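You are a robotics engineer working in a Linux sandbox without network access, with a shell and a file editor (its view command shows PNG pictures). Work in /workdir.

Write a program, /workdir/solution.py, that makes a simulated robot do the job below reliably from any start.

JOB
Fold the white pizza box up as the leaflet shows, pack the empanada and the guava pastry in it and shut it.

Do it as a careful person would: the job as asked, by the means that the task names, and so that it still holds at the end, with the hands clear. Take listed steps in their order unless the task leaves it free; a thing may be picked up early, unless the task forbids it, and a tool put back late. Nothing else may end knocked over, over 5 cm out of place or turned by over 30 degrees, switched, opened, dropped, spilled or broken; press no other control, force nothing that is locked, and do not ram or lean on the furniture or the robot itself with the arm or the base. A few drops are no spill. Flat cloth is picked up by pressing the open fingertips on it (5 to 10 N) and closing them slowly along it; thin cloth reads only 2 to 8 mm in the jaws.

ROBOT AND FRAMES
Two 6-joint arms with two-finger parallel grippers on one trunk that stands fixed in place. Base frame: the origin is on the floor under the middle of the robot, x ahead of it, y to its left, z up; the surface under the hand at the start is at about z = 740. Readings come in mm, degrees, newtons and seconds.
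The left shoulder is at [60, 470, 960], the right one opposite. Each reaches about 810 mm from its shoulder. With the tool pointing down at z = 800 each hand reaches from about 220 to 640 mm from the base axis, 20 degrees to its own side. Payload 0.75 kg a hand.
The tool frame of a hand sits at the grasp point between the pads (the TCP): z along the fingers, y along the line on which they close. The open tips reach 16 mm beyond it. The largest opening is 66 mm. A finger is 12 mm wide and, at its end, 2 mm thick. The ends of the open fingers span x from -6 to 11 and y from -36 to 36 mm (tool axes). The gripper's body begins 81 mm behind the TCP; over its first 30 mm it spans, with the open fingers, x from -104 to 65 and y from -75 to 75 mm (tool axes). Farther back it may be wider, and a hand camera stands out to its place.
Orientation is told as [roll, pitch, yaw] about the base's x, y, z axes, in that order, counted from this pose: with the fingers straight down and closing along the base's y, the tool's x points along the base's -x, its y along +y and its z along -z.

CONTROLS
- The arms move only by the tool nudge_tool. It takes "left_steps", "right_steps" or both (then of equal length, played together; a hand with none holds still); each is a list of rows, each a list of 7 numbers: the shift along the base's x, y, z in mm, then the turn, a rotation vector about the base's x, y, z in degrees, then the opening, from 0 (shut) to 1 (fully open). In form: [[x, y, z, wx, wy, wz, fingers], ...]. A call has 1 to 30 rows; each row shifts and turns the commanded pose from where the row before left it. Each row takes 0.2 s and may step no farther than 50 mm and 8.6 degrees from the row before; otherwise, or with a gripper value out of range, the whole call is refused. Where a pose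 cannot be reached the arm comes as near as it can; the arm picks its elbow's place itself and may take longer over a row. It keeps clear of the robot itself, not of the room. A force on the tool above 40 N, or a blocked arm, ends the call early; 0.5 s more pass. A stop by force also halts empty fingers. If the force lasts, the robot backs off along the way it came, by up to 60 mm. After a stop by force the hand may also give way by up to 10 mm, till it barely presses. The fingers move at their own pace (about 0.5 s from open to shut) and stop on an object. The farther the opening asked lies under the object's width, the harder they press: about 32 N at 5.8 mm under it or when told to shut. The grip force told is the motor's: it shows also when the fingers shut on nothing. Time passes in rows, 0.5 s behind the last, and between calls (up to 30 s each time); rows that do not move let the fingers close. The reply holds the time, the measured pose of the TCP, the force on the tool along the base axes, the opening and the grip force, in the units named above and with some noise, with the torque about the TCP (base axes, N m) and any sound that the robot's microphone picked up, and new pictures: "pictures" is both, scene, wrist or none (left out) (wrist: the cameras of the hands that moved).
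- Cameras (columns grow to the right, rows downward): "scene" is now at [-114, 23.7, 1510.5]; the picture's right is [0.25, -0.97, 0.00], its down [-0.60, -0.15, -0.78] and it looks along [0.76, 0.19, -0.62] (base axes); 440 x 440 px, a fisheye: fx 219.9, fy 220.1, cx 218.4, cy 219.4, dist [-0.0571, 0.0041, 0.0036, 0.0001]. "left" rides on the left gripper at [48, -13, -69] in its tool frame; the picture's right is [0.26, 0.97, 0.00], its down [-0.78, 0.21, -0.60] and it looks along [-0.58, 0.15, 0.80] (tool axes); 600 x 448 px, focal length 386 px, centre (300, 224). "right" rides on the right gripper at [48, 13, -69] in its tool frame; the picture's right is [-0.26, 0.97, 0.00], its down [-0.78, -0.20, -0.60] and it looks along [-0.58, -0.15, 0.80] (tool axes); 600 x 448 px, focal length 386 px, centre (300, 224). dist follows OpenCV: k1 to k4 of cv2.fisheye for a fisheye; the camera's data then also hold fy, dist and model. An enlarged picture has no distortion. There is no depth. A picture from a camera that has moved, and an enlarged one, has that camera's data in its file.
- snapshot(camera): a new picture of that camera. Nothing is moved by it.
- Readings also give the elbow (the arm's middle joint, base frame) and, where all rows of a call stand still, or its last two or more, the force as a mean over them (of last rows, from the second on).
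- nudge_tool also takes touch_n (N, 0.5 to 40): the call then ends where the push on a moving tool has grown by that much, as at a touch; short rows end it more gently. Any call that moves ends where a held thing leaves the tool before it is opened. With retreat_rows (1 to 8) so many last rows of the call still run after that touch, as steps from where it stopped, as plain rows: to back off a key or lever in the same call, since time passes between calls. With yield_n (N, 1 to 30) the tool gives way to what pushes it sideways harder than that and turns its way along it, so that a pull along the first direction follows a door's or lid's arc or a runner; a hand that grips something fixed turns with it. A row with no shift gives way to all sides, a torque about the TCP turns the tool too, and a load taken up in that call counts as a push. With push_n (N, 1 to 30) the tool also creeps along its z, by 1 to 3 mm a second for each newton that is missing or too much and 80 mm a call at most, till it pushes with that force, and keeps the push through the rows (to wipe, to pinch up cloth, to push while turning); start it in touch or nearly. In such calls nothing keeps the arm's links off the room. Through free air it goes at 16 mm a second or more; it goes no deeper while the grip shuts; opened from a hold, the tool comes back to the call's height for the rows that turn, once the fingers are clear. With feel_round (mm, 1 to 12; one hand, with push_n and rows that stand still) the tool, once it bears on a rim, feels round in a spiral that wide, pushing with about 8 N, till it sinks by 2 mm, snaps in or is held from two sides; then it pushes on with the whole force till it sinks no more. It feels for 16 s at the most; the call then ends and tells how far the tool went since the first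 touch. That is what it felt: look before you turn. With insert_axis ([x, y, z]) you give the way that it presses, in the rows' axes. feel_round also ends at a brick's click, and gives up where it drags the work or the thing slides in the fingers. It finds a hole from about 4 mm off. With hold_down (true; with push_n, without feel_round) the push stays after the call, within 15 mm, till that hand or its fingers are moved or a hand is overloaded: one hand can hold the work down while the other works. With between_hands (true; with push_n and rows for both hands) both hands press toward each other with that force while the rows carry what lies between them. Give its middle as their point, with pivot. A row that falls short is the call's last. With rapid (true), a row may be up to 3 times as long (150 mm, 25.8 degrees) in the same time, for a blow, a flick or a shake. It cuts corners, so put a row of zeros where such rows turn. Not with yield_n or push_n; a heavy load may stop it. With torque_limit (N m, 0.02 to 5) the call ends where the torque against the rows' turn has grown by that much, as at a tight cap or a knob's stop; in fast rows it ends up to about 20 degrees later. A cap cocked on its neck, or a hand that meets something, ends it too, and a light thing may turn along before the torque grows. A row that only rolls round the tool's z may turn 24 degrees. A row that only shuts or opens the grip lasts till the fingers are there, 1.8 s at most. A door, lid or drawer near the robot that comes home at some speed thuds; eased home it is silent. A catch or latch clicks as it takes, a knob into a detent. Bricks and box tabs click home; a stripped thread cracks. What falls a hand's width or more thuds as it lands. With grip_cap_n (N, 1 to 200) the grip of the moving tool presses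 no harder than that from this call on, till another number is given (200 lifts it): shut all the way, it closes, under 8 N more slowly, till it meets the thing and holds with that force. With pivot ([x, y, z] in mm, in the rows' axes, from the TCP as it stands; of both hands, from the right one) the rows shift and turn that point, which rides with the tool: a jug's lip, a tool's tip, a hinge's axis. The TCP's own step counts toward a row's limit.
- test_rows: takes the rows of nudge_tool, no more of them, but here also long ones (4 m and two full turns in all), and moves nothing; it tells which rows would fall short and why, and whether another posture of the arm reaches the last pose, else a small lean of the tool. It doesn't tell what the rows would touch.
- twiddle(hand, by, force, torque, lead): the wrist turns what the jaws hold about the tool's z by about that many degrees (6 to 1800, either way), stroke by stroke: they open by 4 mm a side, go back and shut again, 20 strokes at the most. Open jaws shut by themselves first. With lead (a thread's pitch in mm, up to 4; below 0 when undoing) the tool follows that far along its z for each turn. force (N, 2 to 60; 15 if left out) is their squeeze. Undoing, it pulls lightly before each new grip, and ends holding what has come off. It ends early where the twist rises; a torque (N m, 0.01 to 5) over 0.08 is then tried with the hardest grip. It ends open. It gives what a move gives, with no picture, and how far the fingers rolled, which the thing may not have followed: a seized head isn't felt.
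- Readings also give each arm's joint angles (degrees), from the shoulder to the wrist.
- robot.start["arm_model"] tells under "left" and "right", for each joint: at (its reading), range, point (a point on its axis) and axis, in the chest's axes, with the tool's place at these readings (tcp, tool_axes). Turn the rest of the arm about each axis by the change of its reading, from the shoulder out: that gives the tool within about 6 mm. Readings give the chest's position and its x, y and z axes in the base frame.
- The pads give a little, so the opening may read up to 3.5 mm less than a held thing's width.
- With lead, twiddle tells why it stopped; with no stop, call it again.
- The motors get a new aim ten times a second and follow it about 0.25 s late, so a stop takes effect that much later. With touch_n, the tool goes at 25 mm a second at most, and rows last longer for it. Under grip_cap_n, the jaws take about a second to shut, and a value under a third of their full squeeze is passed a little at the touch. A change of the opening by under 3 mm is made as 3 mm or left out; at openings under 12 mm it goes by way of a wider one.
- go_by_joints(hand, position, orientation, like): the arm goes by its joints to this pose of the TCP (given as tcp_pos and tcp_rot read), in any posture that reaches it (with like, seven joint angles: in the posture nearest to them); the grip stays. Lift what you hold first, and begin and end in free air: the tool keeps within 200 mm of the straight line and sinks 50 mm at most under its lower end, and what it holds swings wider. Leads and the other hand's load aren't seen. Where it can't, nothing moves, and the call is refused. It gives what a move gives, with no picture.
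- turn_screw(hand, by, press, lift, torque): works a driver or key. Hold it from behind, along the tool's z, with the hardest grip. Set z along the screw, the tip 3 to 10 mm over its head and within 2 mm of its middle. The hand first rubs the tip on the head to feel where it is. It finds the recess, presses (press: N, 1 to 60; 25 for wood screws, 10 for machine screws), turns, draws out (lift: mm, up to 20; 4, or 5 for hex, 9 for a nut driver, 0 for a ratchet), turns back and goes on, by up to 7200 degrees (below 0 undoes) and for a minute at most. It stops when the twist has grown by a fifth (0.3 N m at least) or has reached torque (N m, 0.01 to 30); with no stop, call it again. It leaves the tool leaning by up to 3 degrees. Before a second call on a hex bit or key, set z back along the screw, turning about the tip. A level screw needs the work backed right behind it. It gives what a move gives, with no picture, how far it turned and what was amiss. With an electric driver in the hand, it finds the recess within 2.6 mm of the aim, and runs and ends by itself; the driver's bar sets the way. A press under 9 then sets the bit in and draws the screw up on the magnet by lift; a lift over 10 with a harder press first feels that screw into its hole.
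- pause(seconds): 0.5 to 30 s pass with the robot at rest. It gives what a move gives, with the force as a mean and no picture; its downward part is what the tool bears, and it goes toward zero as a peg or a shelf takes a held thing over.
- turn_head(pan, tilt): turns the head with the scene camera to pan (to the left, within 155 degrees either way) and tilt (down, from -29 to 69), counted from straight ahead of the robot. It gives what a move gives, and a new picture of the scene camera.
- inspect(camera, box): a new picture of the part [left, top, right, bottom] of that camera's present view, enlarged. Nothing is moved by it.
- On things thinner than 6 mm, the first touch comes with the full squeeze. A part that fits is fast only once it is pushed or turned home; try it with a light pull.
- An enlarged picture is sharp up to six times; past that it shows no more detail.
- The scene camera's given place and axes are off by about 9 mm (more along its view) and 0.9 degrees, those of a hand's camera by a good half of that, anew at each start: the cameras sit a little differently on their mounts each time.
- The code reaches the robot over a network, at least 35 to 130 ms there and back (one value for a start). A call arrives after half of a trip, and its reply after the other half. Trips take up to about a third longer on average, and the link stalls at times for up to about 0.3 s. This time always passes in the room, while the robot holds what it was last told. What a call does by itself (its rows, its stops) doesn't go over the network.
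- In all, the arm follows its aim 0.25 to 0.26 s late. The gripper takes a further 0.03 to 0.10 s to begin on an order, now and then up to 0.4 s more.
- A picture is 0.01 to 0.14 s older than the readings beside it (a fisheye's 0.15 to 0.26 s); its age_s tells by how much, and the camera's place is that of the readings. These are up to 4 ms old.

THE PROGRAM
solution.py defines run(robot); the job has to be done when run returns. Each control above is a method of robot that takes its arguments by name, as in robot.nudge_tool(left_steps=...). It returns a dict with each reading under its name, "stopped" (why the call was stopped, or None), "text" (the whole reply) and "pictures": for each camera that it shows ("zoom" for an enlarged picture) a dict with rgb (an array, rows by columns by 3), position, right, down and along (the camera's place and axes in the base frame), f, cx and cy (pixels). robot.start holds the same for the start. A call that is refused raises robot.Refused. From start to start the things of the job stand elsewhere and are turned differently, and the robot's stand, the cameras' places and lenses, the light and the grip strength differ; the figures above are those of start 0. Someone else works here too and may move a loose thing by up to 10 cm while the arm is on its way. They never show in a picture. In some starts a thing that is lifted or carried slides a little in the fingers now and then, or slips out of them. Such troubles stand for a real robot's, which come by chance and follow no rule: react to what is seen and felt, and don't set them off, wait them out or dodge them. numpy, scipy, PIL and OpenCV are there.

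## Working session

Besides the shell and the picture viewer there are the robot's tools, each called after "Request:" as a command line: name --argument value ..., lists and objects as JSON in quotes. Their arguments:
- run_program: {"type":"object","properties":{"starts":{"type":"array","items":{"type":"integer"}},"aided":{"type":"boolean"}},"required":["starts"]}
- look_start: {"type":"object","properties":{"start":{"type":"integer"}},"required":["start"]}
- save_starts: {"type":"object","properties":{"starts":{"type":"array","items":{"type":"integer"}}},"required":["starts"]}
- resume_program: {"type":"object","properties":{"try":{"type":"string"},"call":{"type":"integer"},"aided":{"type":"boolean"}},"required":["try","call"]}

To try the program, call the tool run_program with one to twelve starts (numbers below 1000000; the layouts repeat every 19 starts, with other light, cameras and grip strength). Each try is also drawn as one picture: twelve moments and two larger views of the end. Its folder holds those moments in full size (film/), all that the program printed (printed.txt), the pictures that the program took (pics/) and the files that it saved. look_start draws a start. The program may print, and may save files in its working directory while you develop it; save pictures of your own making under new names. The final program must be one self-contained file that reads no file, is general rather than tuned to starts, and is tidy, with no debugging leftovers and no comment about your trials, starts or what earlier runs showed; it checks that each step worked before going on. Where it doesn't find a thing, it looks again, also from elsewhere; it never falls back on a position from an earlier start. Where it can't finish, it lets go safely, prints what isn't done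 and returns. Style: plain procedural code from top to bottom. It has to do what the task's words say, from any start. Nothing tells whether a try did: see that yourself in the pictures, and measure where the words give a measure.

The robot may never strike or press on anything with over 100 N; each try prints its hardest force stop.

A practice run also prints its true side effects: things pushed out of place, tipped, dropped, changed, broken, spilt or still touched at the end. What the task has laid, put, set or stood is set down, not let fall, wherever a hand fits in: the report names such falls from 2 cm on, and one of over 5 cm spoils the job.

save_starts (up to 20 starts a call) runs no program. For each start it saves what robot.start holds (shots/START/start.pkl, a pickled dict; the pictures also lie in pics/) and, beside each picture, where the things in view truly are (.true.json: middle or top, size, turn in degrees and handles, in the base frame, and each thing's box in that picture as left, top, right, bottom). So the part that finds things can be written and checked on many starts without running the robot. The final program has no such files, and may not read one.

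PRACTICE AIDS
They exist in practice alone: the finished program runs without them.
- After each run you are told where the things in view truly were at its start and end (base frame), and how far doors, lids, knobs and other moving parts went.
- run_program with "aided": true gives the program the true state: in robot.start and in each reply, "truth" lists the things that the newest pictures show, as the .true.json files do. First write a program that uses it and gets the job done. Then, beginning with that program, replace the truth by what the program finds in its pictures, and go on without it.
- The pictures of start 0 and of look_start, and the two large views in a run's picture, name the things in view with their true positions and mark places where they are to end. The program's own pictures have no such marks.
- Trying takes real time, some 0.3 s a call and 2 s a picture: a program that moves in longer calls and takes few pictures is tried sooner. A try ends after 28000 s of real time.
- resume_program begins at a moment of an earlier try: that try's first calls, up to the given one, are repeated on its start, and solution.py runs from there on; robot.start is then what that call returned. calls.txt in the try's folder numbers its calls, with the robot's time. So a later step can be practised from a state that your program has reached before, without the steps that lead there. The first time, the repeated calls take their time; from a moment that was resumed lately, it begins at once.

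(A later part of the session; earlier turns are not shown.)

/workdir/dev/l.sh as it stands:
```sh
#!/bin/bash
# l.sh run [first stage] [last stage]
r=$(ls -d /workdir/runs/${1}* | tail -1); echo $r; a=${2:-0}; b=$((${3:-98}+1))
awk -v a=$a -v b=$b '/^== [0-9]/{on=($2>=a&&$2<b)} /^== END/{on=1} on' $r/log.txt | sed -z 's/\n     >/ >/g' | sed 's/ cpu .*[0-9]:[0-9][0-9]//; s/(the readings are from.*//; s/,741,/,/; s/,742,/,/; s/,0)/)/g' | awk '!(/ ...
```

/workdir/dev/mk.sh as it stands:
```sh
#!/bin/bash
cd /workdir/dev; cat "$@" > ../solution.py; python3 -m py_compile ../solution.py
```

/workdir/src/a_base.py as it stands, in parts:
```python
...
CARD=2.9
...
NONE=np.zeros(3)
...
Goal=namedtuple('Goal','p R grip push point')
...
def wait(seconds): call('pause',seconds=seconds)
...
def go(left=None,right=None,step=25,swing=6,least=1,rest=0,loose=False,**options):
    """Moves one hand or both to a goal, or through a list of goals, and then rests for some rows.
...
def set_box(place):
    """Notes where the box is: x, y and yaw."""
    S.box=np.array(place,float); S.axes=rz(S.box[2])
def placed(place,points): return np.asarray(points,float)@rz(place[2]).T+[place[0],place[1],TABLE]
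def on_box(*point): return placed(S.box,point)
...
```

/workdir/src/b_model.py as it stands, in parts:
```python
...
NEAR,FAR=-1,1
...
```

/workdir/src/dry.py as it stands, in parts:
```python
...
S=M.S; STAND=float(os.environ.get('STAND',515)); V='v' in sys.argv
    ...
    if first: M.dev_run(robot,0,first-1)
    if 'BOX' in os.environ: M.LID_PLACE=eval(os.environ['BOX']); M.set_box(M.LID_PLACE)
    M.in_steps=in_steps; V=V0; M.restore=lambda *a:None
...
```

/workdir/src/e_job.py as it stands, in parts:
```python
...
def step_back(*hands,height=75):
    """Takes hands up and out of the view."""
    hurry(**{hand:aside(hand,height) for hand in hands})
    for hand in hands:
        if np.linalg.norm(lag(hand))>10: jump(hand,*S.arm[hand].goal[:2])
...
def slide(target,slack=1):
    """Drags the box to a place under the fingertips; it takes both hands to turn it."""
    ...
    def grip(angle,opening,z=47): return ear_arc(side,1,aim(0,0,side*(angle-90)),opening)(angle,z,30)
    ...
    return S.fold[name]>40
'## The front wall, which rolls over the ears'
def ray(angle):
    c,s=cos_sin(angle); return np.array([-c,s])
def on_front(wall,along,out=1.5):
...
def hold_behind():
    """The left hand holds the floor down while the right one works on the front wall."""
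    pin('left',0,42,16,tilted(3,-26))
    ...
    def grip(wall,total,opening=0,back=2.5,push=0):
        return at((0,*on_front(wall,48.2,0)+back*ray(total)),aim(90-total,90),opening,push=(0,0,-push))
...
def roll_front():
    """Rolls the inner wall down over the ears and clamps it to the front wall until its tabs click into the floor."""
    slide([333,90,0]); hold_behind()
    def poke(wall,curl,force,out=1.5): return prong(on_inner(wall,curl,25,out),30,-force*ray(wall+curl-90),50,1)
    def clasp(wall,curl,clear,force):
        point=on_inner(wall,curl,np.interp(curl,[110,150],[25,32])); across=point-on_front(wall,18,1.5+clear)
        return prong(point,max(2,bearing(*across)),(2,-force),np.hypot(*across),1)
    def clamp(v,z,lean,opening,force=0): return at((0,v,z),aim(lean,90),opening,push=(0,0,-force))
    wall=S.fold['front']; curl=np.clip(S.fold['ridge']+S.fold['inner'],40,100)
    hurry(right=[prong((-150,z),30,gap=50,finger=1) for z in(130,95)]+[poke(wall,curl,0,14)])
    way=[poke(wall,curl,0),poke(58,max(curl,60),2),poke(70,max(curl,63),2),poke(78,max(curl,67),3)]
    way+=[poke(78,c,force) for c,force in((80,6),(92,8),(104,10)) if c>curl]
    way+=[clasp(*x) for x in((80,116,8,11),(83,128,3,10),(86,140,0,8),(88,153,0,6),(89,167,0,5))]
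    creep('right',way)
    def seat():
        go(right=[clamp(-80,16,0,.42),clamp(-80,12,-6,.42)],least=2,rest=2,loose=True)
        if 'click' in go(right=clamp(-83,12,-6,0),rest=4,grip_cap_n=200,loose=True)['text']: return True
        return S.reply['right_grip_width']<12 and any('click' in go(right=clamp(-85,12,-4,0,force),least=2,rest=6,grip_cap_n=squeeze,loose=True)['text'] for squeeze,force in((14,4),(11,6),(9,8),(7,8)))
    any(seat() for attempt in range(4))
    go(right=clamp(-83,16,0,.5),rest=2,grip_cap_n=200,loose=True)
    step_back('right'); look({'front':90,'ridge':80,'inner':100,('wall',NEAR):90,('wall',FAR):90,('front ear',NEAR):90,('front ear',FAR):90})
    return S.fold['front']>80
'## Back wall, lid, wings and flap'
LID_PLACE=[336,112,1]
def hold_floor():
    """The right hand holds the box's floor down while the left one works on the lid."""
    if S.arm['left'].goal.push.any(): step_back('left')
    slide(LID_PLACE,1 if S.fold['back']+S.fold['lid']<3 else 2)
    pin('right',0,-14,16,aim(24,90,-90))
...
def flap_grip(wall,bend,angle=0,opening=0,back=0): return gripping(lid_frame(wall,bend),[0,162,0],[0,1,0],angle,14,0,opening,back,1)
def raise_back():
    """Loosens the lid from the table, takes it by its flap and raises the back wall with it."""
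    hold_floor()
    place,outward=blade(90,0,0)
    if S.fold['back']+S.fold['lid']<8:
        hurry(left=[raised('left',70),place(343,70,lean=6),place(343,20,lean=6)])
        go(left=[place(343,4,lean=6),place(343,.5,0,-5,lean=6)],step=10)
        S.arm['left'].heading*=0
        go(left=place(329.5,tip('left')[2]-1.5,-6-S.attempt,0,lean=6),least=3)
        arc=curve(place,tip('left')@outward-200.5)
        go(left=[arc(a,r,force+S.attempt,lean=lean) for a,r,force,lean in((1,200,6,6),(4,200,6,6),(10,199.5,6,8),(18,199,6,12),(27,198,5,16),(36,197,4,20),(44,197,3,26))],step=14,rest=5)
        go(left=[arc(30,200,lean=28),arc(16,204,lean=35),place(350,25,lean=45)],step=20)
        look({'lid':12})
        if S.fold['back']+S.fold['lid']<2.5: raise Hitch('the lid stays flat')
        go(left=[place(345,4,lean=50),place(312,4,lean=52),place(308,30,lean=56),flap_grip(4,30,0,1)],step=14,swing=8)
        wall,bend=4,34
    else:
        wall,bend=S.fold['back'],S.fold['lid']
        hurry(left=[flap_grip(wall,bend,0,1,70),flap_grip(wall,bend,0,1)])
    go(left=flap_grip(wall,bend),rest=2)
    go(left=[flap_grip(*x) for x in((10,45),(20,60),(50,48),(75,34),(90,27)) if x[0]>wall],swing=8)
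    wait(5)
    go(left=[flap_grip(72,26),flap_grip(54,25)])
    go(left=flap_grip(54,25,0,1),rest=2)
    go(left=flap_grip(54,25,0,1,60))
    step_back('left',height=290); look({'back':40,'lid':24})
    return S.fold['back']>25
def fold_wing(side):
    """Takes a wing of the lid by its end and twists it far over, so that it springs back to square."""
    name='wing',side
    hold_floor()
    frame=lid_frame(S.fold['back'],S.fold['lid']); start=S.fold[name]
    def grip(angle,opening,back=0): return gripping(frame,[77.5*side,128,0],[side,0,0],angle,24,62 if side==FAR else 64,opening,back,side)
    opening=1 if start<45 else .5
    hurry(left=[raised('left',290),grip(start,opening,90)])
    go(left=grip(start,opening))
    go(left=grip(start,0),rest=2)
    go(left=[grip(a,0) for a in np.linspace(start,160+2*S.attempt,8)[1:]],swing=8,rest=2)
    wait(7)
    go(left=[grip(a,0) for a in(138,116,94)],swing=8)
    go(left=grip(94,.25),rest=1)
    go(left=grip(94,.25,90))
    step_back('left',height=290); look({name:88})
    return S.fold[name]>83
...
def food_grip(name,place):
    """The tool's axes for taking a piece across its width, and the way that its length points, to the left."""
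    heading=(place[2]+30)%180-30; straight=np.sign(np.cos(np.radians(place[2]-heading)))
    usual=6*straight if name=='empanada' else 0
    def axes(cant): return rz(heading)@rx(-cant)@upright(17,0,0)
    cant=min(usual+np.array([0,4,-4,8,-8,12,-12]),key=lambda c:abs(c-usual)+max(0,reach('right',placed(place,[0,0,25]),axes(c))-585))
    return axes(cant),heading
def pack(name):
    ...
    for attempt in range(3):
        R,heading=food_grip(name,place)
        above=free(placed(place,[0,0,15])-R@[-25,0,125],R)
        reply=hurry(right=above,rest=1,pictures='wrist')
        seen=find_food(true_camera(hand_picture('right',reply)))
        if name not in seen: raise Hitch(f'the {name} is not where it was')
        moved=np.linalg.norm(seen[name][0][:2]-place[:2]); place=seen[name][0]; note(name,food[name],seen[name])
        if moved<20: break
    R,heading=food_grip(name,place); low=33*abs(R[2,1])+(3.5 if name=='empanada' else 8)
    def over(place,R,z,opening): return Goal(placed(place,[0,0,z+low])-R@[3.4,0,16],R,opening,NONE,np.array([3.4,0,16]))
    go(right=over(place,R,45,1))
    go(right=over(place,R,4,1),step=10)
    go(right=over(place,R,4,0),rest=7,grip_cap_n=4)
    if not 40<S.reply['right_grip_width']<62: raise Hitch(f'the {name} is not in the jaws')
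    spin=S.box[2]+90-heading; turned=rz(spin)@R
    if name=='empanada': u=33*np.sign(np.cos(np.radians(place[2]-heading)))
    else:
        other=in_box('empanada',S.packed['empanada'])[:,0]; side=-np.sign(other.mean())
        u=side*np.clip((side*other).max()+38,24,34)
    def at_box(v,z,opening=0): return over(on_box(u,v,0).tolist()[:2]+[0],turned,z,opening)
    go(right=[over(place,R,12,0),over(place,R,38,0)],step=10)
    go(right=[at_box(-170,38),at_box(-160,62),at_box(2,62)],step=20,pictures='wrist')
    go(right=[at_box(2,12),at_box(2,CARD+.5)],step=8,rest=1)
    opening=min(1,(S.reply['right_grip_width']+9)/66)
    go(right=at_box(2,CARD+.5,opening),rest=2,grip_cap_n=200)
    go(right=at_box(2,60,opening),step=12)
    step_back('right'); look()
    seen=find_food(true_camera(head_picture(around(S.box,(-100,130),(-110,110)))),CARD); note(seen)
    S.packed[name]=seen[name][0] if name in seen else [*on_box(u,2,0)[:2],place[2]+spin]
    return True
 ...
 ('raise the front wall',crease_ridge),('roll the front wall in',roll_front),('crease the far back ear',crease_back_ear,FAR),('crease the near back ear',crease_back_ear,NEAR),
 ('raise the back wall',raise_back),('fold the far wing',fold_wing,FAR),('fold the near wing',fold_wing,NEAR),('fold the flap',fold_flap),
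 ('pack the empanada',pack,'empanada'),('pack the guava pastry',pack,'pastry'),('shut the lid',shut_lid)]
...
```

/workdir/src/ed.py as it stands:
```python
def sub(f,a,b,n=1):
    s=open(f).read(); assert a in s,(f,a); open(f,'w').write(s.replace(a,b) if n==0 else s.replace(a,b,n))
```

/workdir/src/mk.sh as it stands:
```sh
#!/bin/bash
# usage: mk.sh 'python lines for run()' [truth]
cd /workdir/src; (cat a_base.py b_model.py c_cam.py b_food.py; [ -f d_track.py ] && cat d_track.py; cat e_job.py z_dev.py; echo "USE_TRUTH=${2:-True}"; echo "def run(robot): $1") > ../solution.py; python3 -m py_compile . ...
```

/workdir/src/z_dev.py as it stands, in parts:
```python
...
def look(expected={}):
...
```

View /workdir/runs/078_start7/film.png

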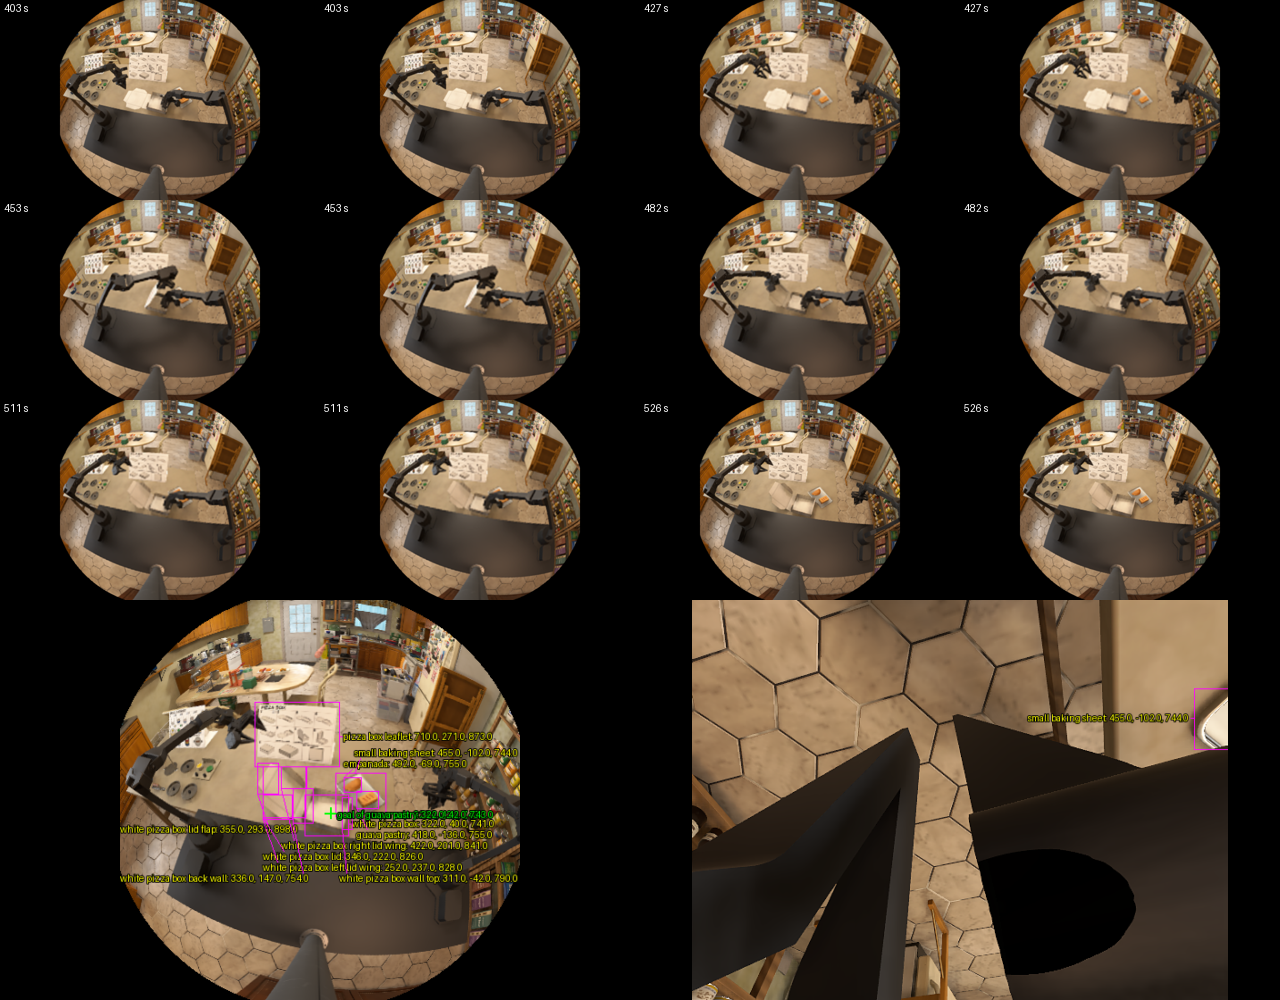

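```bash
cd /workdir/src; cat > /tmp/x.py <<'E'
from ed import sub
f='e_job.py'
sub(f,"slide([333,90,0]); hold_behind()","slide(WORK_PLACE); hold_behind()")
sub(f,"LID_PLACE=[336,112,1]\n","")
sub(f,"slide(LID_PLACE,","slide(WORK_PLACE,")
sub(f,"'## The front wall, which rolls over the ears'\n","'## The front wall, which rolls over the ears'\nWORK_PLACE=[331,80,2]\n")
sub(f,"for x in((10,45),(20,60),(50,48),(75,34),(90,27)) if x[0]>wall],swing=8)\n    wait(5)\n    go(left=[flap_grip(72,26),flap_grip(54,25)])\n    go(left=flap_grip(54,25,0,1),rest=2)\n    go(left=flap_grip(54,25,0,1,60))\n    step_back('left',height=290); look({'back':40,'lid':24})\n    return S.fold['back']>25",
"for x in((12,50),(22,70),(26,88))],swing=8,rest=10)\n    go(left=[flap_grip(*x) for x in((50,62),(75,40),(90,29))],swing=8)\n    wait(5)\n    go(left=[flap_grip(72,33),flap_grip(50,37)])\n    go(left=flap_grip(50,37,0,1),rest=2)\n    go(left=flap_grip(50,37,0,1,60))\n    step_back('left',height=290); look({'back':42,'lid':36})\n    return S.fold['back']>25 and S.fold['back']+S.fold['lid']>62")
sub(f,"grip(start,opening,90)])","grip(start,opening,65)])")
sub(f,"go(left=grip(94,.25,90))","go(left=grip(94,.25,65))")
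sub(f,"('fold the far wing',fold_wing,FAR),('fold the near wing',fold_wing,NEAR)","('fold the near wing',fold_wing,NEAR),('fold the far wing',fold_wing,FAR)")
sub('dry.py',"M.LID_PLACE=eval(os.environ['BOX']); M.set_box(M.LID_PLACE)","M.WORK_PLACE=eval(os.environ['BOX']); M.set_box(M.WORK_PLACE)")
E
PYTHONPATH=. python3 /tmp/x.py; ./mk.sh 'dev_run(robot,None,17)'; STAND=520 python3 dry.py 8 17 9 2>&1 | cut -c1-220
```

```text
259.0 creep:4         n2   gap 91  | r r437-447 pl85 st130 lo62 IW2! q[52 38 96 50 26 10]
260.0 creep:4         n2   gap 67  | r r460-475 pl85 st134 lo76 IW2! q[55 40 88 25 34 36]
261.0 creep:4         n3   gap 40  | r r486-511 pl86 st137 lo90 IW3! q[58 45 76 8 49 53]
262.2 creep:4         n2   gap 26  | r r524-538 pl86 st140 lo98 IW1! q[59 50 66 1 62 59]
263.2 seat:1          n4   gap 11! | r r541-564 pl85 st136 lo87 IW1! q[61 57 54 -3 74 62]
266.6 roll_front:19   n1   gap 25  | r r542-542 pl85 st139 lo94 IW4! q[60 51 65 0 64 60]
348.6 fold_wing:10    n21  gap 82  | l r264-425 pl76 st205 lo204 FLAP1! q[ 38 13 105 17 80 10]
360.8 fold_wing:12    n9   gap 81  | l r408-425 pl98 st213 lo216 FLAP1! q[ 58 10 107 -6 76 -26]
373.6 fold_wing:10    n21  gap 78  | l r360-548 pl129 st37 lo199 FLAP1! q[ 47  4 118 -28 41 -92]
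385.8 fold_wing:12    n9   gap 77  | l r376-495 pl135 st163 lo211 FLAP1! q[ 44 26 82 -13 82 -47]
399.0 fold_flap:8     n10  gap 99  | l r359-383 pl85 st128 lo54 FLAP0! q[ 43 32 115 -33 69 64]
407.0 fold_flap:11    n6   gap 99  | l r332-363 pl85 st136 lo76 FLAP2! q[ 32  6 123 -13 59 40]
409.8 fold_flap:13    n3   gap 99  | l r351-375 pl142 st193 lo206 FLAP2! q[ 35  0 115 -12 73 39]
468.6 shut_lid:19     n13  gap 99  | l r274-296 pl86 st129 lo48 FLAP1! q[ 20 28 133 100 59 -69] | r r425-425 pl86 st131 lo63 999 q[ 50 36 102 76 26 -16]
471.8 shut_lid:20     n10  gap 99  | l r298-322 pl85 st116 lo18 LID0! q[ 31 25 127 90 38 -49] | r r425-425 pl86 st131 lo63 999 q[ 50 36 102 76 26 -16]
start 9 time 500
```

Request:
resume_program --try "076_start7" --call 189 --aided true

```text
start 7: the program ran to its end; ended at 596 s after 94 calls; force stops 0; side effects: none; picture: runs/079_start7/film.png
truly, at the start (base frame, mm): white pizza box middle [339.0, 181.0, 741.0], turned -19.0 degrees; empanada middle [492.0, -68.0, 755.0], turned 139.0 degrees; white pizza box inside top [339.0, 183.0, 743.0], turned -19.0 degrees; guava pastry middle [418.0, -136.0, 755.0], turned 129.0 degrees; white pizza box right back ear middle [474.0, 251.0, 741.0], turned to 0.0 degrees (shut 90.0, open 0.0); white pizza box back wall middle [375.0, 286.0, 741.0], turned to -0.0 degrees (shut 90.0, open 0.0); white pizza box right lid wing middle [501.0, 357.0, 741.0], turned to 0.0 degrees (shut 90.0, open 0.0); white pizza box lid middle [409.0, 386.0, 741.0], turned to 0.0 degrees (shut 90.0, open 0.0); white pizza box right side middle [439.0, 147.0, 741.0], turned to 0.0 degrees (shut 90.0, open 0.0); pizza box leaflet middle [710.0, 271.0, 873.0], turned -90.0 degrees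; white pizza box left back ear middle [275.0, 320.0, 741.0], turned to 0.0 degrees (shut 90.0, open 0.0); white pizza box left lid wing middle [320.0, 420.0, 741.0], turned to 0.0 degrees (shut 90.0, open 0.0); white pizza box lid flap middle [442.0, 481.0, 741.0], turned to 0.0 degrees (shut 90.0, open 0.0); white pizza box left side middle [239.0, 216.0, 741.0], turned to 0.0 degrees (shut 90.0, open 0.0); white pizza box right front ear middle [402.0, 41.0, 741.0], turned to -0.0 degrees (shut 90.0, open 0.0); white pizza box front wall middle [303.0, 77.0, 741.0], turned to -0.0 degrees (shut 90.0, open 0.0)
truly, at the end (base frame, mm): white pizza box middle [334.0, 75.0, 741.0], turned -1.0 degrees; empanada middle [491.0, -71.0, 755.0], turned 135.0 degrees; white pizza box inside top [334.0, 77.0, 743.0], turned -1.0 degrees; guava pastry middle [418.0, -136.0, 755.0], turned 128.0 degrees; white pizza box lid flap middle [341.0, 349.0, 847.0], turned to 70.4 degrees (shut 90.0, open 0.0); white pizza box lid middle [339.0, 280.0, 789.0], turned to 19.2 degrees (shut 90.0, open 0.0); white pizza box left lid wing middle [262.0, 276.0, 807.0], turned to 87.7 degrees (shut 90.0, open 0.0); white pizza box right lid wing middle [417.0, 272.0, 807.0], turned to 87.6 degrees (shut 90.0, open 0.0); small baking sheet middle [455.0, -102.0, 744.0], turned 132.0 degrees; white pizza box wall top middle [332.0, -9.0, 790.0], turned to 79.3 degrees (shut 90.0, open 0.0); white pizza box front wall middle [332.0, -12.0, 766.0], turned to 89.5 degrees (shut 90.0, open 0.0); sauce lid middle [480.0, 752.0, 754.0], turned -90.0 degrees; white pizza box inner wall middle [332.0, -5.0, 767.0], turned to 99.7 degrees (shut 90.0, open 0.0); white pizza box back wall middle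 [337.0, 185.0, 746.0], turned to 9.6 degrees (shut 90.0, open 0.0); white pizza box left back ear middle [282.0, 161.0, 766.0], turned to 87.2 degrees (shut 90.0, open 0.0); white pizza box right back ear middle [391.0, 156.0, 766.0], turned to 91.4 degrees (shut 90.0, open 0.0)
truly, parts that move: white pizza box right back ear turns from 90 (shut) to 0 (open) degrees: 0 at the start, 0 to 91.7 on the way, 91.4 at the end; white pizza box back wall turns from 90 (shut) to 0 (open) degrees: -0 at the start, -0 to 76.2 on the way, 9.6 at the end; white pizza box right lid wing turns from 90 (shut) to 0 (open) degrees: 0 at the start, 0 to 147.9 on the way, 87.6 at the end; white pizza box lid turns from 90 (shut) to 0 (open) degrees: 0 at the start, -0.1 to 90.7 on the way, 19.2 at the end; white pizza box right side turns from 90 (shut) to 0 (open) degrees: 0 at the start, 0 to 88.7 on the way, 88.7 at the end; white pizza box left back ear turns from 90 (shut) to 0 (open) degrees: 0 at the start, 0 to 88.6 on the way, 87.2 at the end; white pizza box left lid wing turns from 90 (shut) to 0 (open) degrees: 0 at the start, 0 to 148 on the way, 87.7 at the end; white pizza box lid flap turns from 90 (shut) to 0 (open) degrees: 0 at the start, -25.4 to 124.4 on the way, 70.4 at the end
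```

```bash
cd /workdir; dev/l.sh 079
```

```text
/workdir/runs/079_start7
== 11 raise the back wall call 189 t 403.10
190 slide:9 l -4,178,2 e -4,3,-1 F -6,5,14 w0/21
190 slide:9 r -0,-15,3 e -0,-1,-0 F 2,1,16 w0/20 > box=(338,81,-7)
191 drag:9 l -4,179,3 e -0,1,1 F 9,-6,2 w0/21
191 drag:9 r -2,-14,3 e -2,2,0 F 9,16,2 w0/21 > box=(334,75,-4)
192 drag:12 l -10,176,3 e -1,-0,1 F 9,-4,3 w0/22
192 drag:12 r -2,-21,3 e -2,2,0 F 8,15,1 w0/21 > box=(333,72,-3)
193 drag:13 l -8,177,2 e -4,-1,0 F -11,5,13 w0/21
193 drag:13 r -0,-19,3 e 0,-3,0 F -10,-18,17 w0/20
194 slide:11 l 20,415,182 e -0,-0,1 F 1,-2,-7 w0/21
194 slide:11 r -21,-449,157 e -1,0,3 F 10,3,-3 w0/21
196 slide:9 l -0,176,2 e -0,1,-1 F 1,-1,14 w0/21
196 slide:9 r -2,-15,3 e -2,-1,0 F 2,2,15 w0/21
197 drag:9 l 1,176,3 e 1,0,1 F 10,-7,2 w0/21
197 drag:9 r -4,-16,3 e -2,-0,0 F -13,-15,14 w0/20 > box=(334,75,-2)
198 drag:12 l -5,178,2 e 2,0,0 F 10,-5,2 w0/21
198 drag:12 r 1,-12,3 e -4,0,0 F -14,-16,14 w0/21 > box=(335,77,-1)
199 drag:13 l -4,177,2 e -4,1,0 F -11,7,16 w0/21
199 drag:13 r 0,-15,3 e 2,1,0 F 11,14,-0 w0/20
200 slide:11 l 21,415,183 e 1,-0,2 F 1,0,-6 w0/21
200 slide:11 r -21,-448,154 e -1,1,0 F 9,3,-2 w0/20
202 pin:4 r -1,-16,3 e -1,-2,-0 F -6,-10,25 w0/20
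204 raise_back:5 l -1,342,21 e -1,-1,1 F 1,-1,5 w66/0
205 raise_back:6 l -2,343,-0 e -2,0,-1 F 0,2,14 w66/0
206 raise_back:8 l -0,334,0 e -0,5,2 F -10,17,12 w66/0
207 raise_back:10 l 1,277,142 e 1,1,4 F -1,4,-2 w66/0 > LID=44 FLAP=5 box=(337,78,-2)
208 raise_back:11 l 0,349,27 e 0,-1,2 F -7,-3,4 w66/0 > LID=15 FLAP=1
210 raise_back:14 l -3,279,103 e -3,-1,0 F 7,2,-6 w66/0 > BW=2 LID=23
211 raise_back:19 l -3,273,114 e -3,1,0 F 8,3,-6 w2/28 > BW=7 LID=31
212 raise_back:20 l -0,58,182 e -0,1,-1 F -7,11,-3 w2/26 > BW=22 LID=91
213 raise_back:21 l -0,3,199 e -0,2,-4 F -9,17,-6 w2/27 > BW=76 LID=45 FLAP=-1
215 raise_back:23 l 0,124,213 e 0,-2,-1 F 10,-7,0 w2/28 > BW=46 LID=43
216 raise_back:24 l -1,124,214 e -1,-2,0 F 7,-6,0 w66/0 > BW=38
== 12 fold the near wing call 219 t 463.80
220 fold_wing:7 l -130,154,216 e 0,-1,2 F 0,-0,6 w66/0
221 fold_wing:8 l -102,145,158 e -1,-1,1 F -3,0,5 w66/0
222 fold_wing:9 l -102,145,157 e -0,0,-0 F -4,6,-0 w2/27
223 fold_wing:10 l -57,142,157 e -2,5,-1 F 4,-2,0 w4/27 > LID=39 FLAP=-13 LW=148 > LID=37
225 fold_wing:12 l -76,123,161 e 0,1,-0 F 7,-8,-1 w2/27 > LID=42 FLAP=-2 LW=94
226 fold_wing:13 l -77,121,161 e -1,-0,-0 F 6,-9,-1 w17/0 > LW=88
227 fold_wing:14 l -75,103,224 e -2,-0,1 F 2,-1,-5 w17/0
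== 13 fold the far wing call 229 t 492.40
230 fold_wing:7 l 130,158,212 e -2,1,-1 F -16,6,-4 w66/0
231 fold_wing:8 l 100,146,153 e -1,-1,-3 F 16,-6,-1 w66/0
232 fold_wing:9 l 100,145,154 e -2,-2,-2 F -4,1,-0 w2/27
233 fold_wing:10 l 57,143,159 e 2,4,1 F 9,-7,-0 w4/26 > BW=42 LID=32 FLAP=-25 RW=148 > LID=30
235 fold_wing:12 l 74,121,160 e -2,-2,-1 F -9,7,-3 w2/27 > BW=38 LID=43 FLAP=-7 RW=94 box=(337,80,-1)
236 fold_wing:13 l 76,123,161 e 0,-0,0 F 7,-6,1 w17/0 > RW=88
237 fold_wing:14 l 72,103,222 e -1,-1,-1 F -8,9,-2 w17/0
== 14 fold the flap call 239 t 518.60
241 fold_flap:6 l -0,153,205 e -0,-1,1 F 1,1,4 w66/0
242 fold_flap:7 l -1,152,203 e -1,-2,-1 F 3,-1,1 w2/27
243 fold_flap:8 l -1,284,35 e -1,-1,1 F -5,4,4 w2/27 > BW=0 LID=9 FLAP=124
245 fold_flap:11 l -1,265,113 e -1,-2,-0 F 1,-1,-2 w2/27 > BW=14 LID=19 FLAP=71
246 fold_flap:12 l 1,266,115 e 1,-1,2 F -2,-0,-3 w20/0 > BW=11
247 fold_flap:13 l 0,250,181 e 0,-0,-0 F 1,0,-6 w20/0
248 fold_flap:14 l -1,405,208 e -0,-1,2 F 8,-2,0 w20/0
249 fold_flap:14 r -0,-455,154 e -1,0,-0 F 9,4,-2 w0/20 > box=(334,75,-1)
== 15 pack the empanada call 250 t 542.90
251 pack:2 r 3,-451,154 e -1,-1,-0 F -5,-1,0 w0/20
254 pack:11 r 203,-188,123 e -1,-1,-4 F -22,-12,-2 w66/0
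empanada [489.6 -64.  142.4] (([487.9, -60. , 136.6]), 0.9089194258949838)
255 pack:18 r 158,-139,49 e -3,-2,-3 F 9,6,1 w66/0
256 pack:19 r 157,-139,7 e -4,-2,-4 F -14,-10,4 w66/1
257 pack:20 r 161,-138,8 e -0,-1,-3 F -1,-3,4 w54/4 > emp=(491,-69,755,137)
   text: stopped in row 4 (right hand): the held thing left the tool; the commanded pose is now the measured one
258 pack:28 r 161,-137,33 e 0,0,0 F -4,-2,2 w41/0
HITCH pack the empanada pack:28 stopped in row 4 (right hand): the held thing left the tool; the commanded pose is now the measured one
RETRY pack the empanada
268 pack:2 r 7,-450,169 e -1,-1,-1 F -1,0,-7 w12/0
271 pack:11 r 202,-188,124 e -1,0,-3 F -22,-15,-2 w66/0
empanada [489.  -64.6 141.3] (([487.5, -60.3, 135.5]), 0.9762855880574777)
272 pack:18 r 160,-136,51 e -1,1,-1 F 4,3,4 w66/0
273 pack:19 r 159,-138,8 e -2,-1,-3 F -7,-5,3 w66/0
274 pack:20 r 161,-136,11 e 1,2,0 F 17,14,-2 w50/4 > emp=(494,-67,756,136,4)
   text: stopped in row 4 (right hand): the held thing left the tool; the commanded pose is now the measured one
275 pack:28 r 162,-136,44 e 0,0,0 F -12,-8,0 w35/0 > emp=(491,-71,755,135)
HITCH pack the empanada pack:28 stopped in row 4 (right hand): the held thing left the tool; the commanded pose is now the measured one
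FAILED pack the empanada
```

```bash
cd /workdir; ls dev; grep -ln "grip_cap_n=[3-6]" runs/*/solution.py | tail -20; ls runs/079_start7 runs/079_start7/pics | tail -40
```

```text
a1.py
a10.py
a11.py
a12.py
a13.py
a2.py
a3.py
a4.py
a5.py
a6.py
a7.py
a8.py
a9.py
cal.py
core.py
dry.py
e1.py
e2.py
e3.py
e4.py
e5.py
e6.py
e7.py
e8.py
e_job_070.py
fit12.pkl
fold.py
kin.py
l.sh
lib0.py
lid.py
lid_old.py
m.py
mk.sh
model.py
s.py
see.py
viz.py
runs/068_start4/solution.py
runs/068_start7/solution.py
runs/068_start9/solution.py
runs/069_start11/solution.py
runs/069_start14/solution.py
runs/069_start4/solution.py
runs/069_start7/solution.py
runs/069_start9/solution.py
runs/070_start14/solution.py
runs/070_start4/solution.py
runs/070_start7/solution.py
runs/070_start9/solution.py
runs/072_start7/solution.py
runs/073_start7/solution.py
runs/074_start7/solution.py
runs/075_start7/solution.py
runs/076_start7/solution.py
runs/077_start7/solution.py
runs/078_start7/solution.py
runs/079_start7/solution.py
zoom_250.pkl
zoom_252.pkl
zoom_253.pkl
zoom_267.pkl
zoom_269.pkl
zoom_270.pkl

runs/079_start7/pics:
234_zoom.json
234_zoom.png
240_zoom.json
240_zoom.png
247_zoom.json
247_zoom.png
249_zoom.json
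249_zoom.png
255_zoom.json
255_zoom.png
266_zoom.json
266_zoom.png
277_zoom.json
277_zoom.png
288_zoom.json
288_zoom.png
300_zoom.json
300_zoom.png
302_zoom.json
302_zoom.png
303_zoom.json
303_zoom.png
304_right.json
304_right.png
318_zoom.json
318_zoom.png
320_zoom.json
320_zoom.png
321_zoom.json
321_zoom.png
322_right.json
322_right.png
```

```bash
cd /workdir; grep -l "empanada" runs/*/printed.txt runs/*/log.txt 2>/dev/null | head -30; grep -n "grip_cap" dev/*.py | cut -c1-200 | head -20; python3 - <<'E'
import cv2,numpy as np
a=cv2.imread('runs/079_start7/pics/304_right.png'); b=cv2.imread('runs/079_start7/pics/303_zoom.png')
b=cv2.resize(b,(int(b.shape[1]*448/b.shape[0]),448))
cv2.imwrite('pics/m.png',np.hstack([a,b]))
E
```

```text
runs/003_start9/printed.txt
runs/079_start7/log.txt
dev/e_job_070.py:185:        if 'click' in go(right=clamp(-85,12,lean,0),least=2,rest=6,grip_cap_n=squeeze)['text']: break
dev/e_job_070.py:186:    go(right=clamp(-83,16,0,.5),rest=2,grip_cap_n=200)
dev/e_job_070.py:314:    go(right=over(place,R,4,0),rest=7,grip_cap_n=4)
dev/e_job_070.py:326:    go(right=at_box(2,CARD+.5,opening),rest=2,grip_cap_n=200)
dev/e_job_070.py:380:                go(grip_cap_n=200,rest=2,**{hand:arm.goal._replace(grip=opening)})
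dev/lid.py:23:    go('grip',left=[flap_grip(4,34)]*3,grip_cap_n=200)
dev/lid.py:36:    go('grip',left=[grip(0,0)]*3,grip_cap_n=200)
dev/lid_old.py:13:    go('grip',left=[grip(3,50)]*3,grip_cap_n=200)
dev/lid_old.py:29:    go('grip',left=[grip(0,0)]*3,grip_cap_n=200)
dev/lid_old.py:54:    go('flat',left=[jaws(35,g) for g in(27,22,17,12,7)],grip_cap_n=20,rest=2)
dev/lid_old.py:56:    go('open',left=[jaws(*x) for x in((33,16),(28,26),(20,36),(10,46),(8,52))],grip_cap_n=200)
```

View /workdir/pics/m.png

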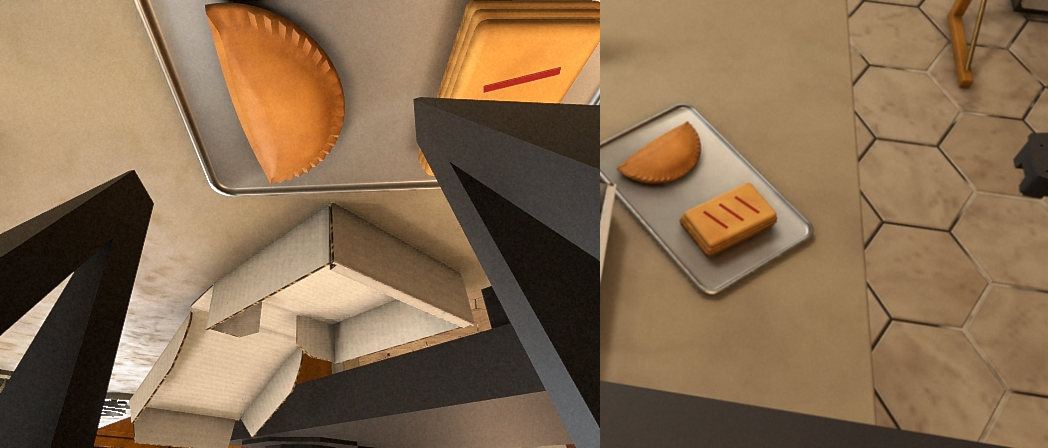

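```bash
cd /workdir/src; cat > /tmp/x.py <<'E'
from ed import sub
f='e_job.py'
sub(f,"usual=6*straight if","usual=3*straight if")
sub(f,"low=33*abs(R[2,1])+(3.5 if name=='empanada' else 8)","low=33*abs(R[2,1])+1.5")
sub(f,"def over(place,R,z,opening): return Goal(placed(place,[0,0,z+low])-R@[3.4,0,16],R,opening,NONE,np.array([3.4,0,16]))",
      "def over(place,R,z,opening,force=0): return Goal(placed(place,[0,0,z+low])-R@[3.4,0,16],R,opening,np.array([0,0,-force]),np.array([3.4,0,16]))")
sub(f,"    go(right=over(place,R,4,1),step=10)\n    go(right=over(place,R,4,0),rest=7,grip_cap_n=4)\n","    go(right=[over(place,R,12,1),over(place,R,4,1,1)],step=8,rest=1)\n    go(right=over(place,R,4,0,1),rest=9,grip_cap_n=5)\n")
sub(f,"    go(right=[over(place,R,12,0),over(place,R,38,0)],step=10)\n","    for z in (6,9,13,20,38): go(right=over(place,R,z,0),step=6,pictures='wrist')\n")
sub(f,"def at_box(v,z,opening=0): return over(on_box(u,v,0).tolist()[:2]+[0],turned,z,opening)","def at_box(v,z,opening=0,force=0): return over(on_box(u,v,0).tolist()[:2]+[0],turned,z,opening,force)")
sub(f,"at_box(2,CARD+.5)],step=8,rest=1)","at_box(2,CARD,0,1)],step=8,rest=1)")
sub(f,"go(right=at_box(2,CARD+.5,opening),rest=2,grip_cap_n=200)","go(right=at_box(2,CARD+1,opening),rest=2,grip_cap_n=200)")
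E
PYTHONPATH=. python3 /tmp/x.py; ./mk.sh 'dev_run(robot,None,17)'
```

```text
(no output)
```

Request:
resume_program --try "079_start7" --call 250 --aided true

```text
start 7: the program ran to its end; ended at 652 s after 65 calls; force stops 2, the hardest at 49 N; side effects: none; picture: runs/080_start7/film.png
truly, at the start (base frame, mm): white pizza box middle [339.0, 181.0, 741.0], turned -19.0 degrees; empanada middle [492.0, -68.0, 755.0], turned 139.0 degrees; white pizza box inside top [339.0, 183.0, 743.0], turned -19.0 degrees; guava pastry middle [418.0, -136.0, 755.0], turned 129.0 degrees; white pizza box right back ear middle [474.0, 251.0, 741.0], turned to 0.0 degrees (shut 90.0, open 0.0); white pizza box back wall middle [375.0, 286.0, 741.0], turned to -0.0 degrees (shut 90.0, open 0.0); white pizza box right lid wing middle [501.0, 357.0, 741.0], turned to 0.0 degrees (shut 90.0, open 0.0); white pizza box lid middle [409.0, 386.0, 741.0], turned to 0.0 degrees (shut 90.0, open 0.0); white pizza box right side middle [439.0, 147.0, 741.0], turned to 0.0 degrees (shut 90.0, open 0.0); pizza box leaflet middle [710.0, 271.0, 873.0], turned -90.0 degrees; white pizza box left back ear middle [275.0, 320.0, 741.0], turned to 0.0 degrees (shut 90.0, open 0.0); white pizza box left lid wing middle [320.0, 420.0, 741.0], turned to 0.0 degrees (shut 90.0, open 0.0); white pizza box lid flap middle [442.0, 481.0, 741.0], turned to 0.0 degrees (shut 90.0, open 0.0); white pizza box left side middle [239.0, 216.0, 741.0], turned to 0.0 degrees (shut 90.0, open 0.0); white pizza box right front ear middle [402.0, 41.0, 741.0], turned to -0.0 degrees (shut 90.0, open 0.0); white pizza box front wall middle [303.0, 77.0, 741.0], turned to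 -0.0 degrees (shut 90.0, open 0.0)
truly, at the end (base frame, mm): white pizza box middle [340.0, 61.0, 741.0], turned -5.0 degrees; empanada middle [372.0, 58.0, 754.0], turned 86.0 degrees; white pizza box inside top [340.0, 63.0, 743.0], turned -5.0 degrees; guava pastry middle [309.0, 63.0, 754.0], turned 87.0 degrees; white pizza box lid flap middle [362.0, 326.0, 857.0], turned to 70.6 degrees (shut 90.0, open 0.0); white pizza box left lid wing middle [279.0, 262.0, 811.0], turned to 87.4 degrees (shut 90.0, open 0.0); white pizza box right lid wing middle [434.0, 249.0, 811.0], turned to 87.3 degrees (shut 90.0, open 0.0); small baking sheet middle [456.0, -101.0, 744.0], turned 133.0 degrees; white pizza box lid middle [357.0, 263.0, 794.0], turned to 23.8 degrees (shut 90.0, open 0.0); white pizza box wall top middle [332.0, -22.0, 790.0], turned to 81.1 degrees (shut 90.0, open 0.0); white pizza box front wall middle [332.0, -25.0, 766.0], turned to 89.5 degrees (shut 90.0, open 0.0); white pizza box inner wall middle [333.0, -18.0, 767.0], turned to 97.9 degrees (shut 90.0, open 0.0); white pizza box left back ear middle [292.0, 150.0, 766.0], turned to 87.3 degrees (shut 90.0, open 0.0); white pizza box right back ear middle [401.0, 139.0, 766.0], turned to 91.7 degrees (shut 90.0, open 0.0); white pizza box back wall middle [349.0, 171.0, 745.0], turned to 9.2 degrees (shut 90.0, open 0.0); white pizza box left side middle [258.0, 68.0, 766.0], turned to 88.8 degrees (shut 90.0, open 0.0)
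truly, parts that move: white pizza box right back ear turns from 90 (shut) to 0 (open) degrees: 0 at the start, 0 to 94.9 on the way, 91.7 at the end; white pizza box back wall turns from 90 (shut) to 0 (open) degrees: -0 at the start, -0 to 76.2 on the way, 9.2 at the end; white pizza box right lid wing turns from 90 (shut) to 0 (open) degrees: 0 at the start, 0 to 147.9 on the way, 87.3 at the end; white pizza box lid turns from 90 (shut) to 0 (open) degrees: 0 at the start, -0.1 to 90.7 on the way, 23.8 at the end; white pizza box right side turns from 90 (shut) to 0 (open) degrees: 0 at the start, 0 to 88.8 on the way, 88.8 at the end; white pizza box left back ear turns from 90 (shut) to 0 (open) degrees: 0 at the start, 0 to 94.8 on the way, 87.3 at the end; white pizza box left lid wing turns from 90 (shut) to 0 (open) degrees: 0 at the start, 0 to 148 on the way, 87.4 at the end; white pizza box lid flap turns from 90 (shut) to 0 (open) degrees: 0 at the start, -25.4 to 124.4 on the way, 70.6 at the end
```

```bash
cd /workdir; dev/l.sh 080
```

```text
/workdir/runs/080_start7
== 15 pack the empanada call 250 t 543.00
251 pack:2 r 3,-451,154 e -1,-1,-0 F -6,-2,-1 w0/21
254 pack:11 r 201,-189,122 e -2,-1,-4 F -21,-13,-2 w66/0
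empanada [489.9 -64.1 142.9] (([488.1, -59.9, 136.7]), 0.8905465513083323)
255 pack:18 r 160,-139,45 e -2,-2,-3 F 3,4,4 w66/0
256 pack:19 r 159,-139,5 e -2,-2,-2 F -5,-4,9 w66/0
257 pack:20 r 160,-138,5 e -1,-1,-2 F 9,7,5 w55/4 > emp=(489,-70,755,137)
258 pack:28 r 159,-138,5 e -2,-1,-4 F 17,13,-7 w55/4
259 pack:28 r 158,-139,7 e -3,-2,-6 F -3,-3,-7 w55/3
260 pack:28 r 157,-139,9 e -4,-2,-7 F -3,-3,-6 w55/3 > emp=(487,-71,759,137,1)
261 pack:28 r 160,-137,20 e -1,-0,-3 F 12,10,-7 w55/4 > emp=(490,-69,769,137)
262 pack:28 r 161,-139,36 e -0,-2,-5 F 6,5,-6 w55/4 > emp=(490,-72,786,137)
263 pack:29 r 32,1,61 e -1,-1,-4 F -11,-18,0 w55/4 > emp=(366,72,810,90)
264 pack:30 r 33,2,4 e -0,0,-2 F 2,3,5 w55/4 > emp=(366,74,754,90)
265 pack:32 r 32,2,4 e -1,-0,-3 F 4,7,-4 w64/0 > box=(336,74,-1) emp=(368,74,754,90)
266 pack:33 r 32,-1,59 e -1,-3,-4 F -1,-3,-5 w64/0
267 pack:34 r 4,-449,155 e -1,1,1 F 9,4,-2 w64/0
{'empanada': (([362.5,  79.2,  90.2]), 0.765986253964536)}
== 16 pack the guava pastry call 269 t 573.40
270 pack:2 r -4,-449,155 e -1,-0,1 F -5,-1,-1 w64/0
273 pack:11 r 121,-254,126 e -3,-1,-1 F -13,-7,-1 w64/0
pastry [ 413.9 -128.8  130.7] (([ 418.4, -126.9,  126.9]), 2.177571330074271)
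274 pack:18 r 87,-205,46 e -1,0,-1 F 3,1,4 w64/0
275 pack:19 r 86,-206,4 e -2,-0,-1 F 4,1,7 w64/0
276 pack:20 r 86,-206,4 e -2,-1,-2 F 0,-0,4 w46/3
277 pack:28 r 86,-208,4 e -3,-2,-4 F 3,2,-5 w45/2
278 pack:28 r 85,-206,8 e -3,-1,-3 F 4,3,-6 w45/3 > pas=(417,-136,760,128)
279 pack:28 r 87,-206,12 e -1,-0,-3 F 2,3,-6 w45/2 > pas=(418,-136,764,128)
280 pack:28 r 88,-207,19 e -0,-1,-3 F 2,3,-7 w45/3 > pas=(419,-137,770,128)
281 pack:28 r 87,-208,35 e -1,-2,-4 F -0,0,-7 w45/3 > pas=(418,-138,787,129)
282 pack:29 r -36,-0,59 e -2,-2,-4 F -8,-15,0 w45/3 > pas=(300,72,811,92)
283 pack:30 r -35,1,2 e -1,-1,-2 F -6,-13,5 w45/3 > BW=9 emp=(366,73,754,90) pas=(300,74,754,91)
284 pack:32 r -36,0,4 e -2,-2,-2 F -1,-2,-2 w54/0 > box=(331,73,-2) emp=(364,72,754,89)
285 pack:33 r -35,0,58 e -1,-2,-3 F -1,-2,-6 w54/0
286 pack:34 r -5,-449,157 e -2,-0,3 F 9,4,-2 w54/0
{'empanada': (([358.5,  77.7,  88.7]), 1.167008750454878), 'pastry': (([295.1,  78.2, 270.4]), 2.003667855446176)}
== 17 shut the lid call 288 t 604.40
289 shut_lid:16 l -1,274,44 e -1,-0,2 F 2,2,4 w0/21
289 shut_lid:16 r -0,-98,60 e -0,-1,2 F -4,-5,2 w16/0
290 shut_lid:17 r -3,-75,43 e -3,0,-3 F -4,-7,13 w17/8 > emp=(364,70,754,89) pas=(300,72,754,90)
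292 shut_lid:19 l 0,82,111 e 0,0,4 F -6,7,9 w60/0
292 shut_lid:19 r -3,-75,43 e -3,0,-3 F 3,4,13 w18/8 > LBE=89 BW=49 LID=69 box=(331,71,-2)
   text: stopped in row 4 (left hand): the force on the tool passed its limit at 49 N 
293 shut_lid:20 l 10,82,118 e 0,0,0 F 5,3,-1 w65/0
293 shut_lid:20 r -0,-79,41 e 0,0,0 F 1,-3,2 w19/14 > LBE=94 RBE=95 BW=47 LID=71 box=(337,65,-5) emp=(369,63,754,86) pas=(306,67,754,87)
HITCH shut the lid shut_lid:20 stopped in row 4 (left hand): the force on the tool passed its limit at 49 N 
295 let_go:7 l 3,128,141 e -6,-1,-3 F 6,-2,-7 w66/0 > LBE=87 RBE=92 BW=35 LID=52 > BW=9 LID=24 box=(335,67,743,-3,1) emp=(368,65,755,87,1) pas=(304,68,756,88,1)
298 let_go:6 r -2,-76,42 e -2,2,0 F 1,1,3 w30/0 > box=(335,67,-3) pas=(304,68,754,88)
RETRY shut the lid
303 shut_lid:16 l 0,272,54 e 0,0,0 F 3,1,4 w0/21
303 shut_lid:16 r 0,-96,61 e 0,1,3 F -3,-4,2 w16/0
304 shut_lid:17 r -2,-74,43 e -2,1,-3 F -4,-7,14 w18/8 > IW=98
306 shut_lid:19 l 1,83,111 e 1,1,3 F -8,10,11 w59/0
306 shut_lid:19 r -2,-74,43 e -2,1,-3 F 2,3,12 w18/9 > LBE=89 BW=48 LID=70
   text: stopped in row 4 (left hand): the force on the tool passed its limit at 49 N 
307 shut_lid:20 l 11,82,118 e 0,0,0 F 4,3,-0 w65/0
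307 shut_lid:20 r 1,-79,41 e 0,0,0 F 2,-3,0 w19/14 > LBE=95 RBE=95 BW=46 LID=71 box=(341,60,-6) emp=(373,56,754,85) pas=(310,62,754,86)
HITCH shut the lid shut_lid:20 stopped in row 4 (left hand): the force on the tool passed its limit at 49 N 
309 let_go:7 l 4,129,141 e -5,-1,-3 F 6,-1,-8 w66/0 > LBE=87 RBE=92 BW=34 LID=52 emp=(373,58,754,86) > BW=9 LID=24
FAILED shut the lid
```

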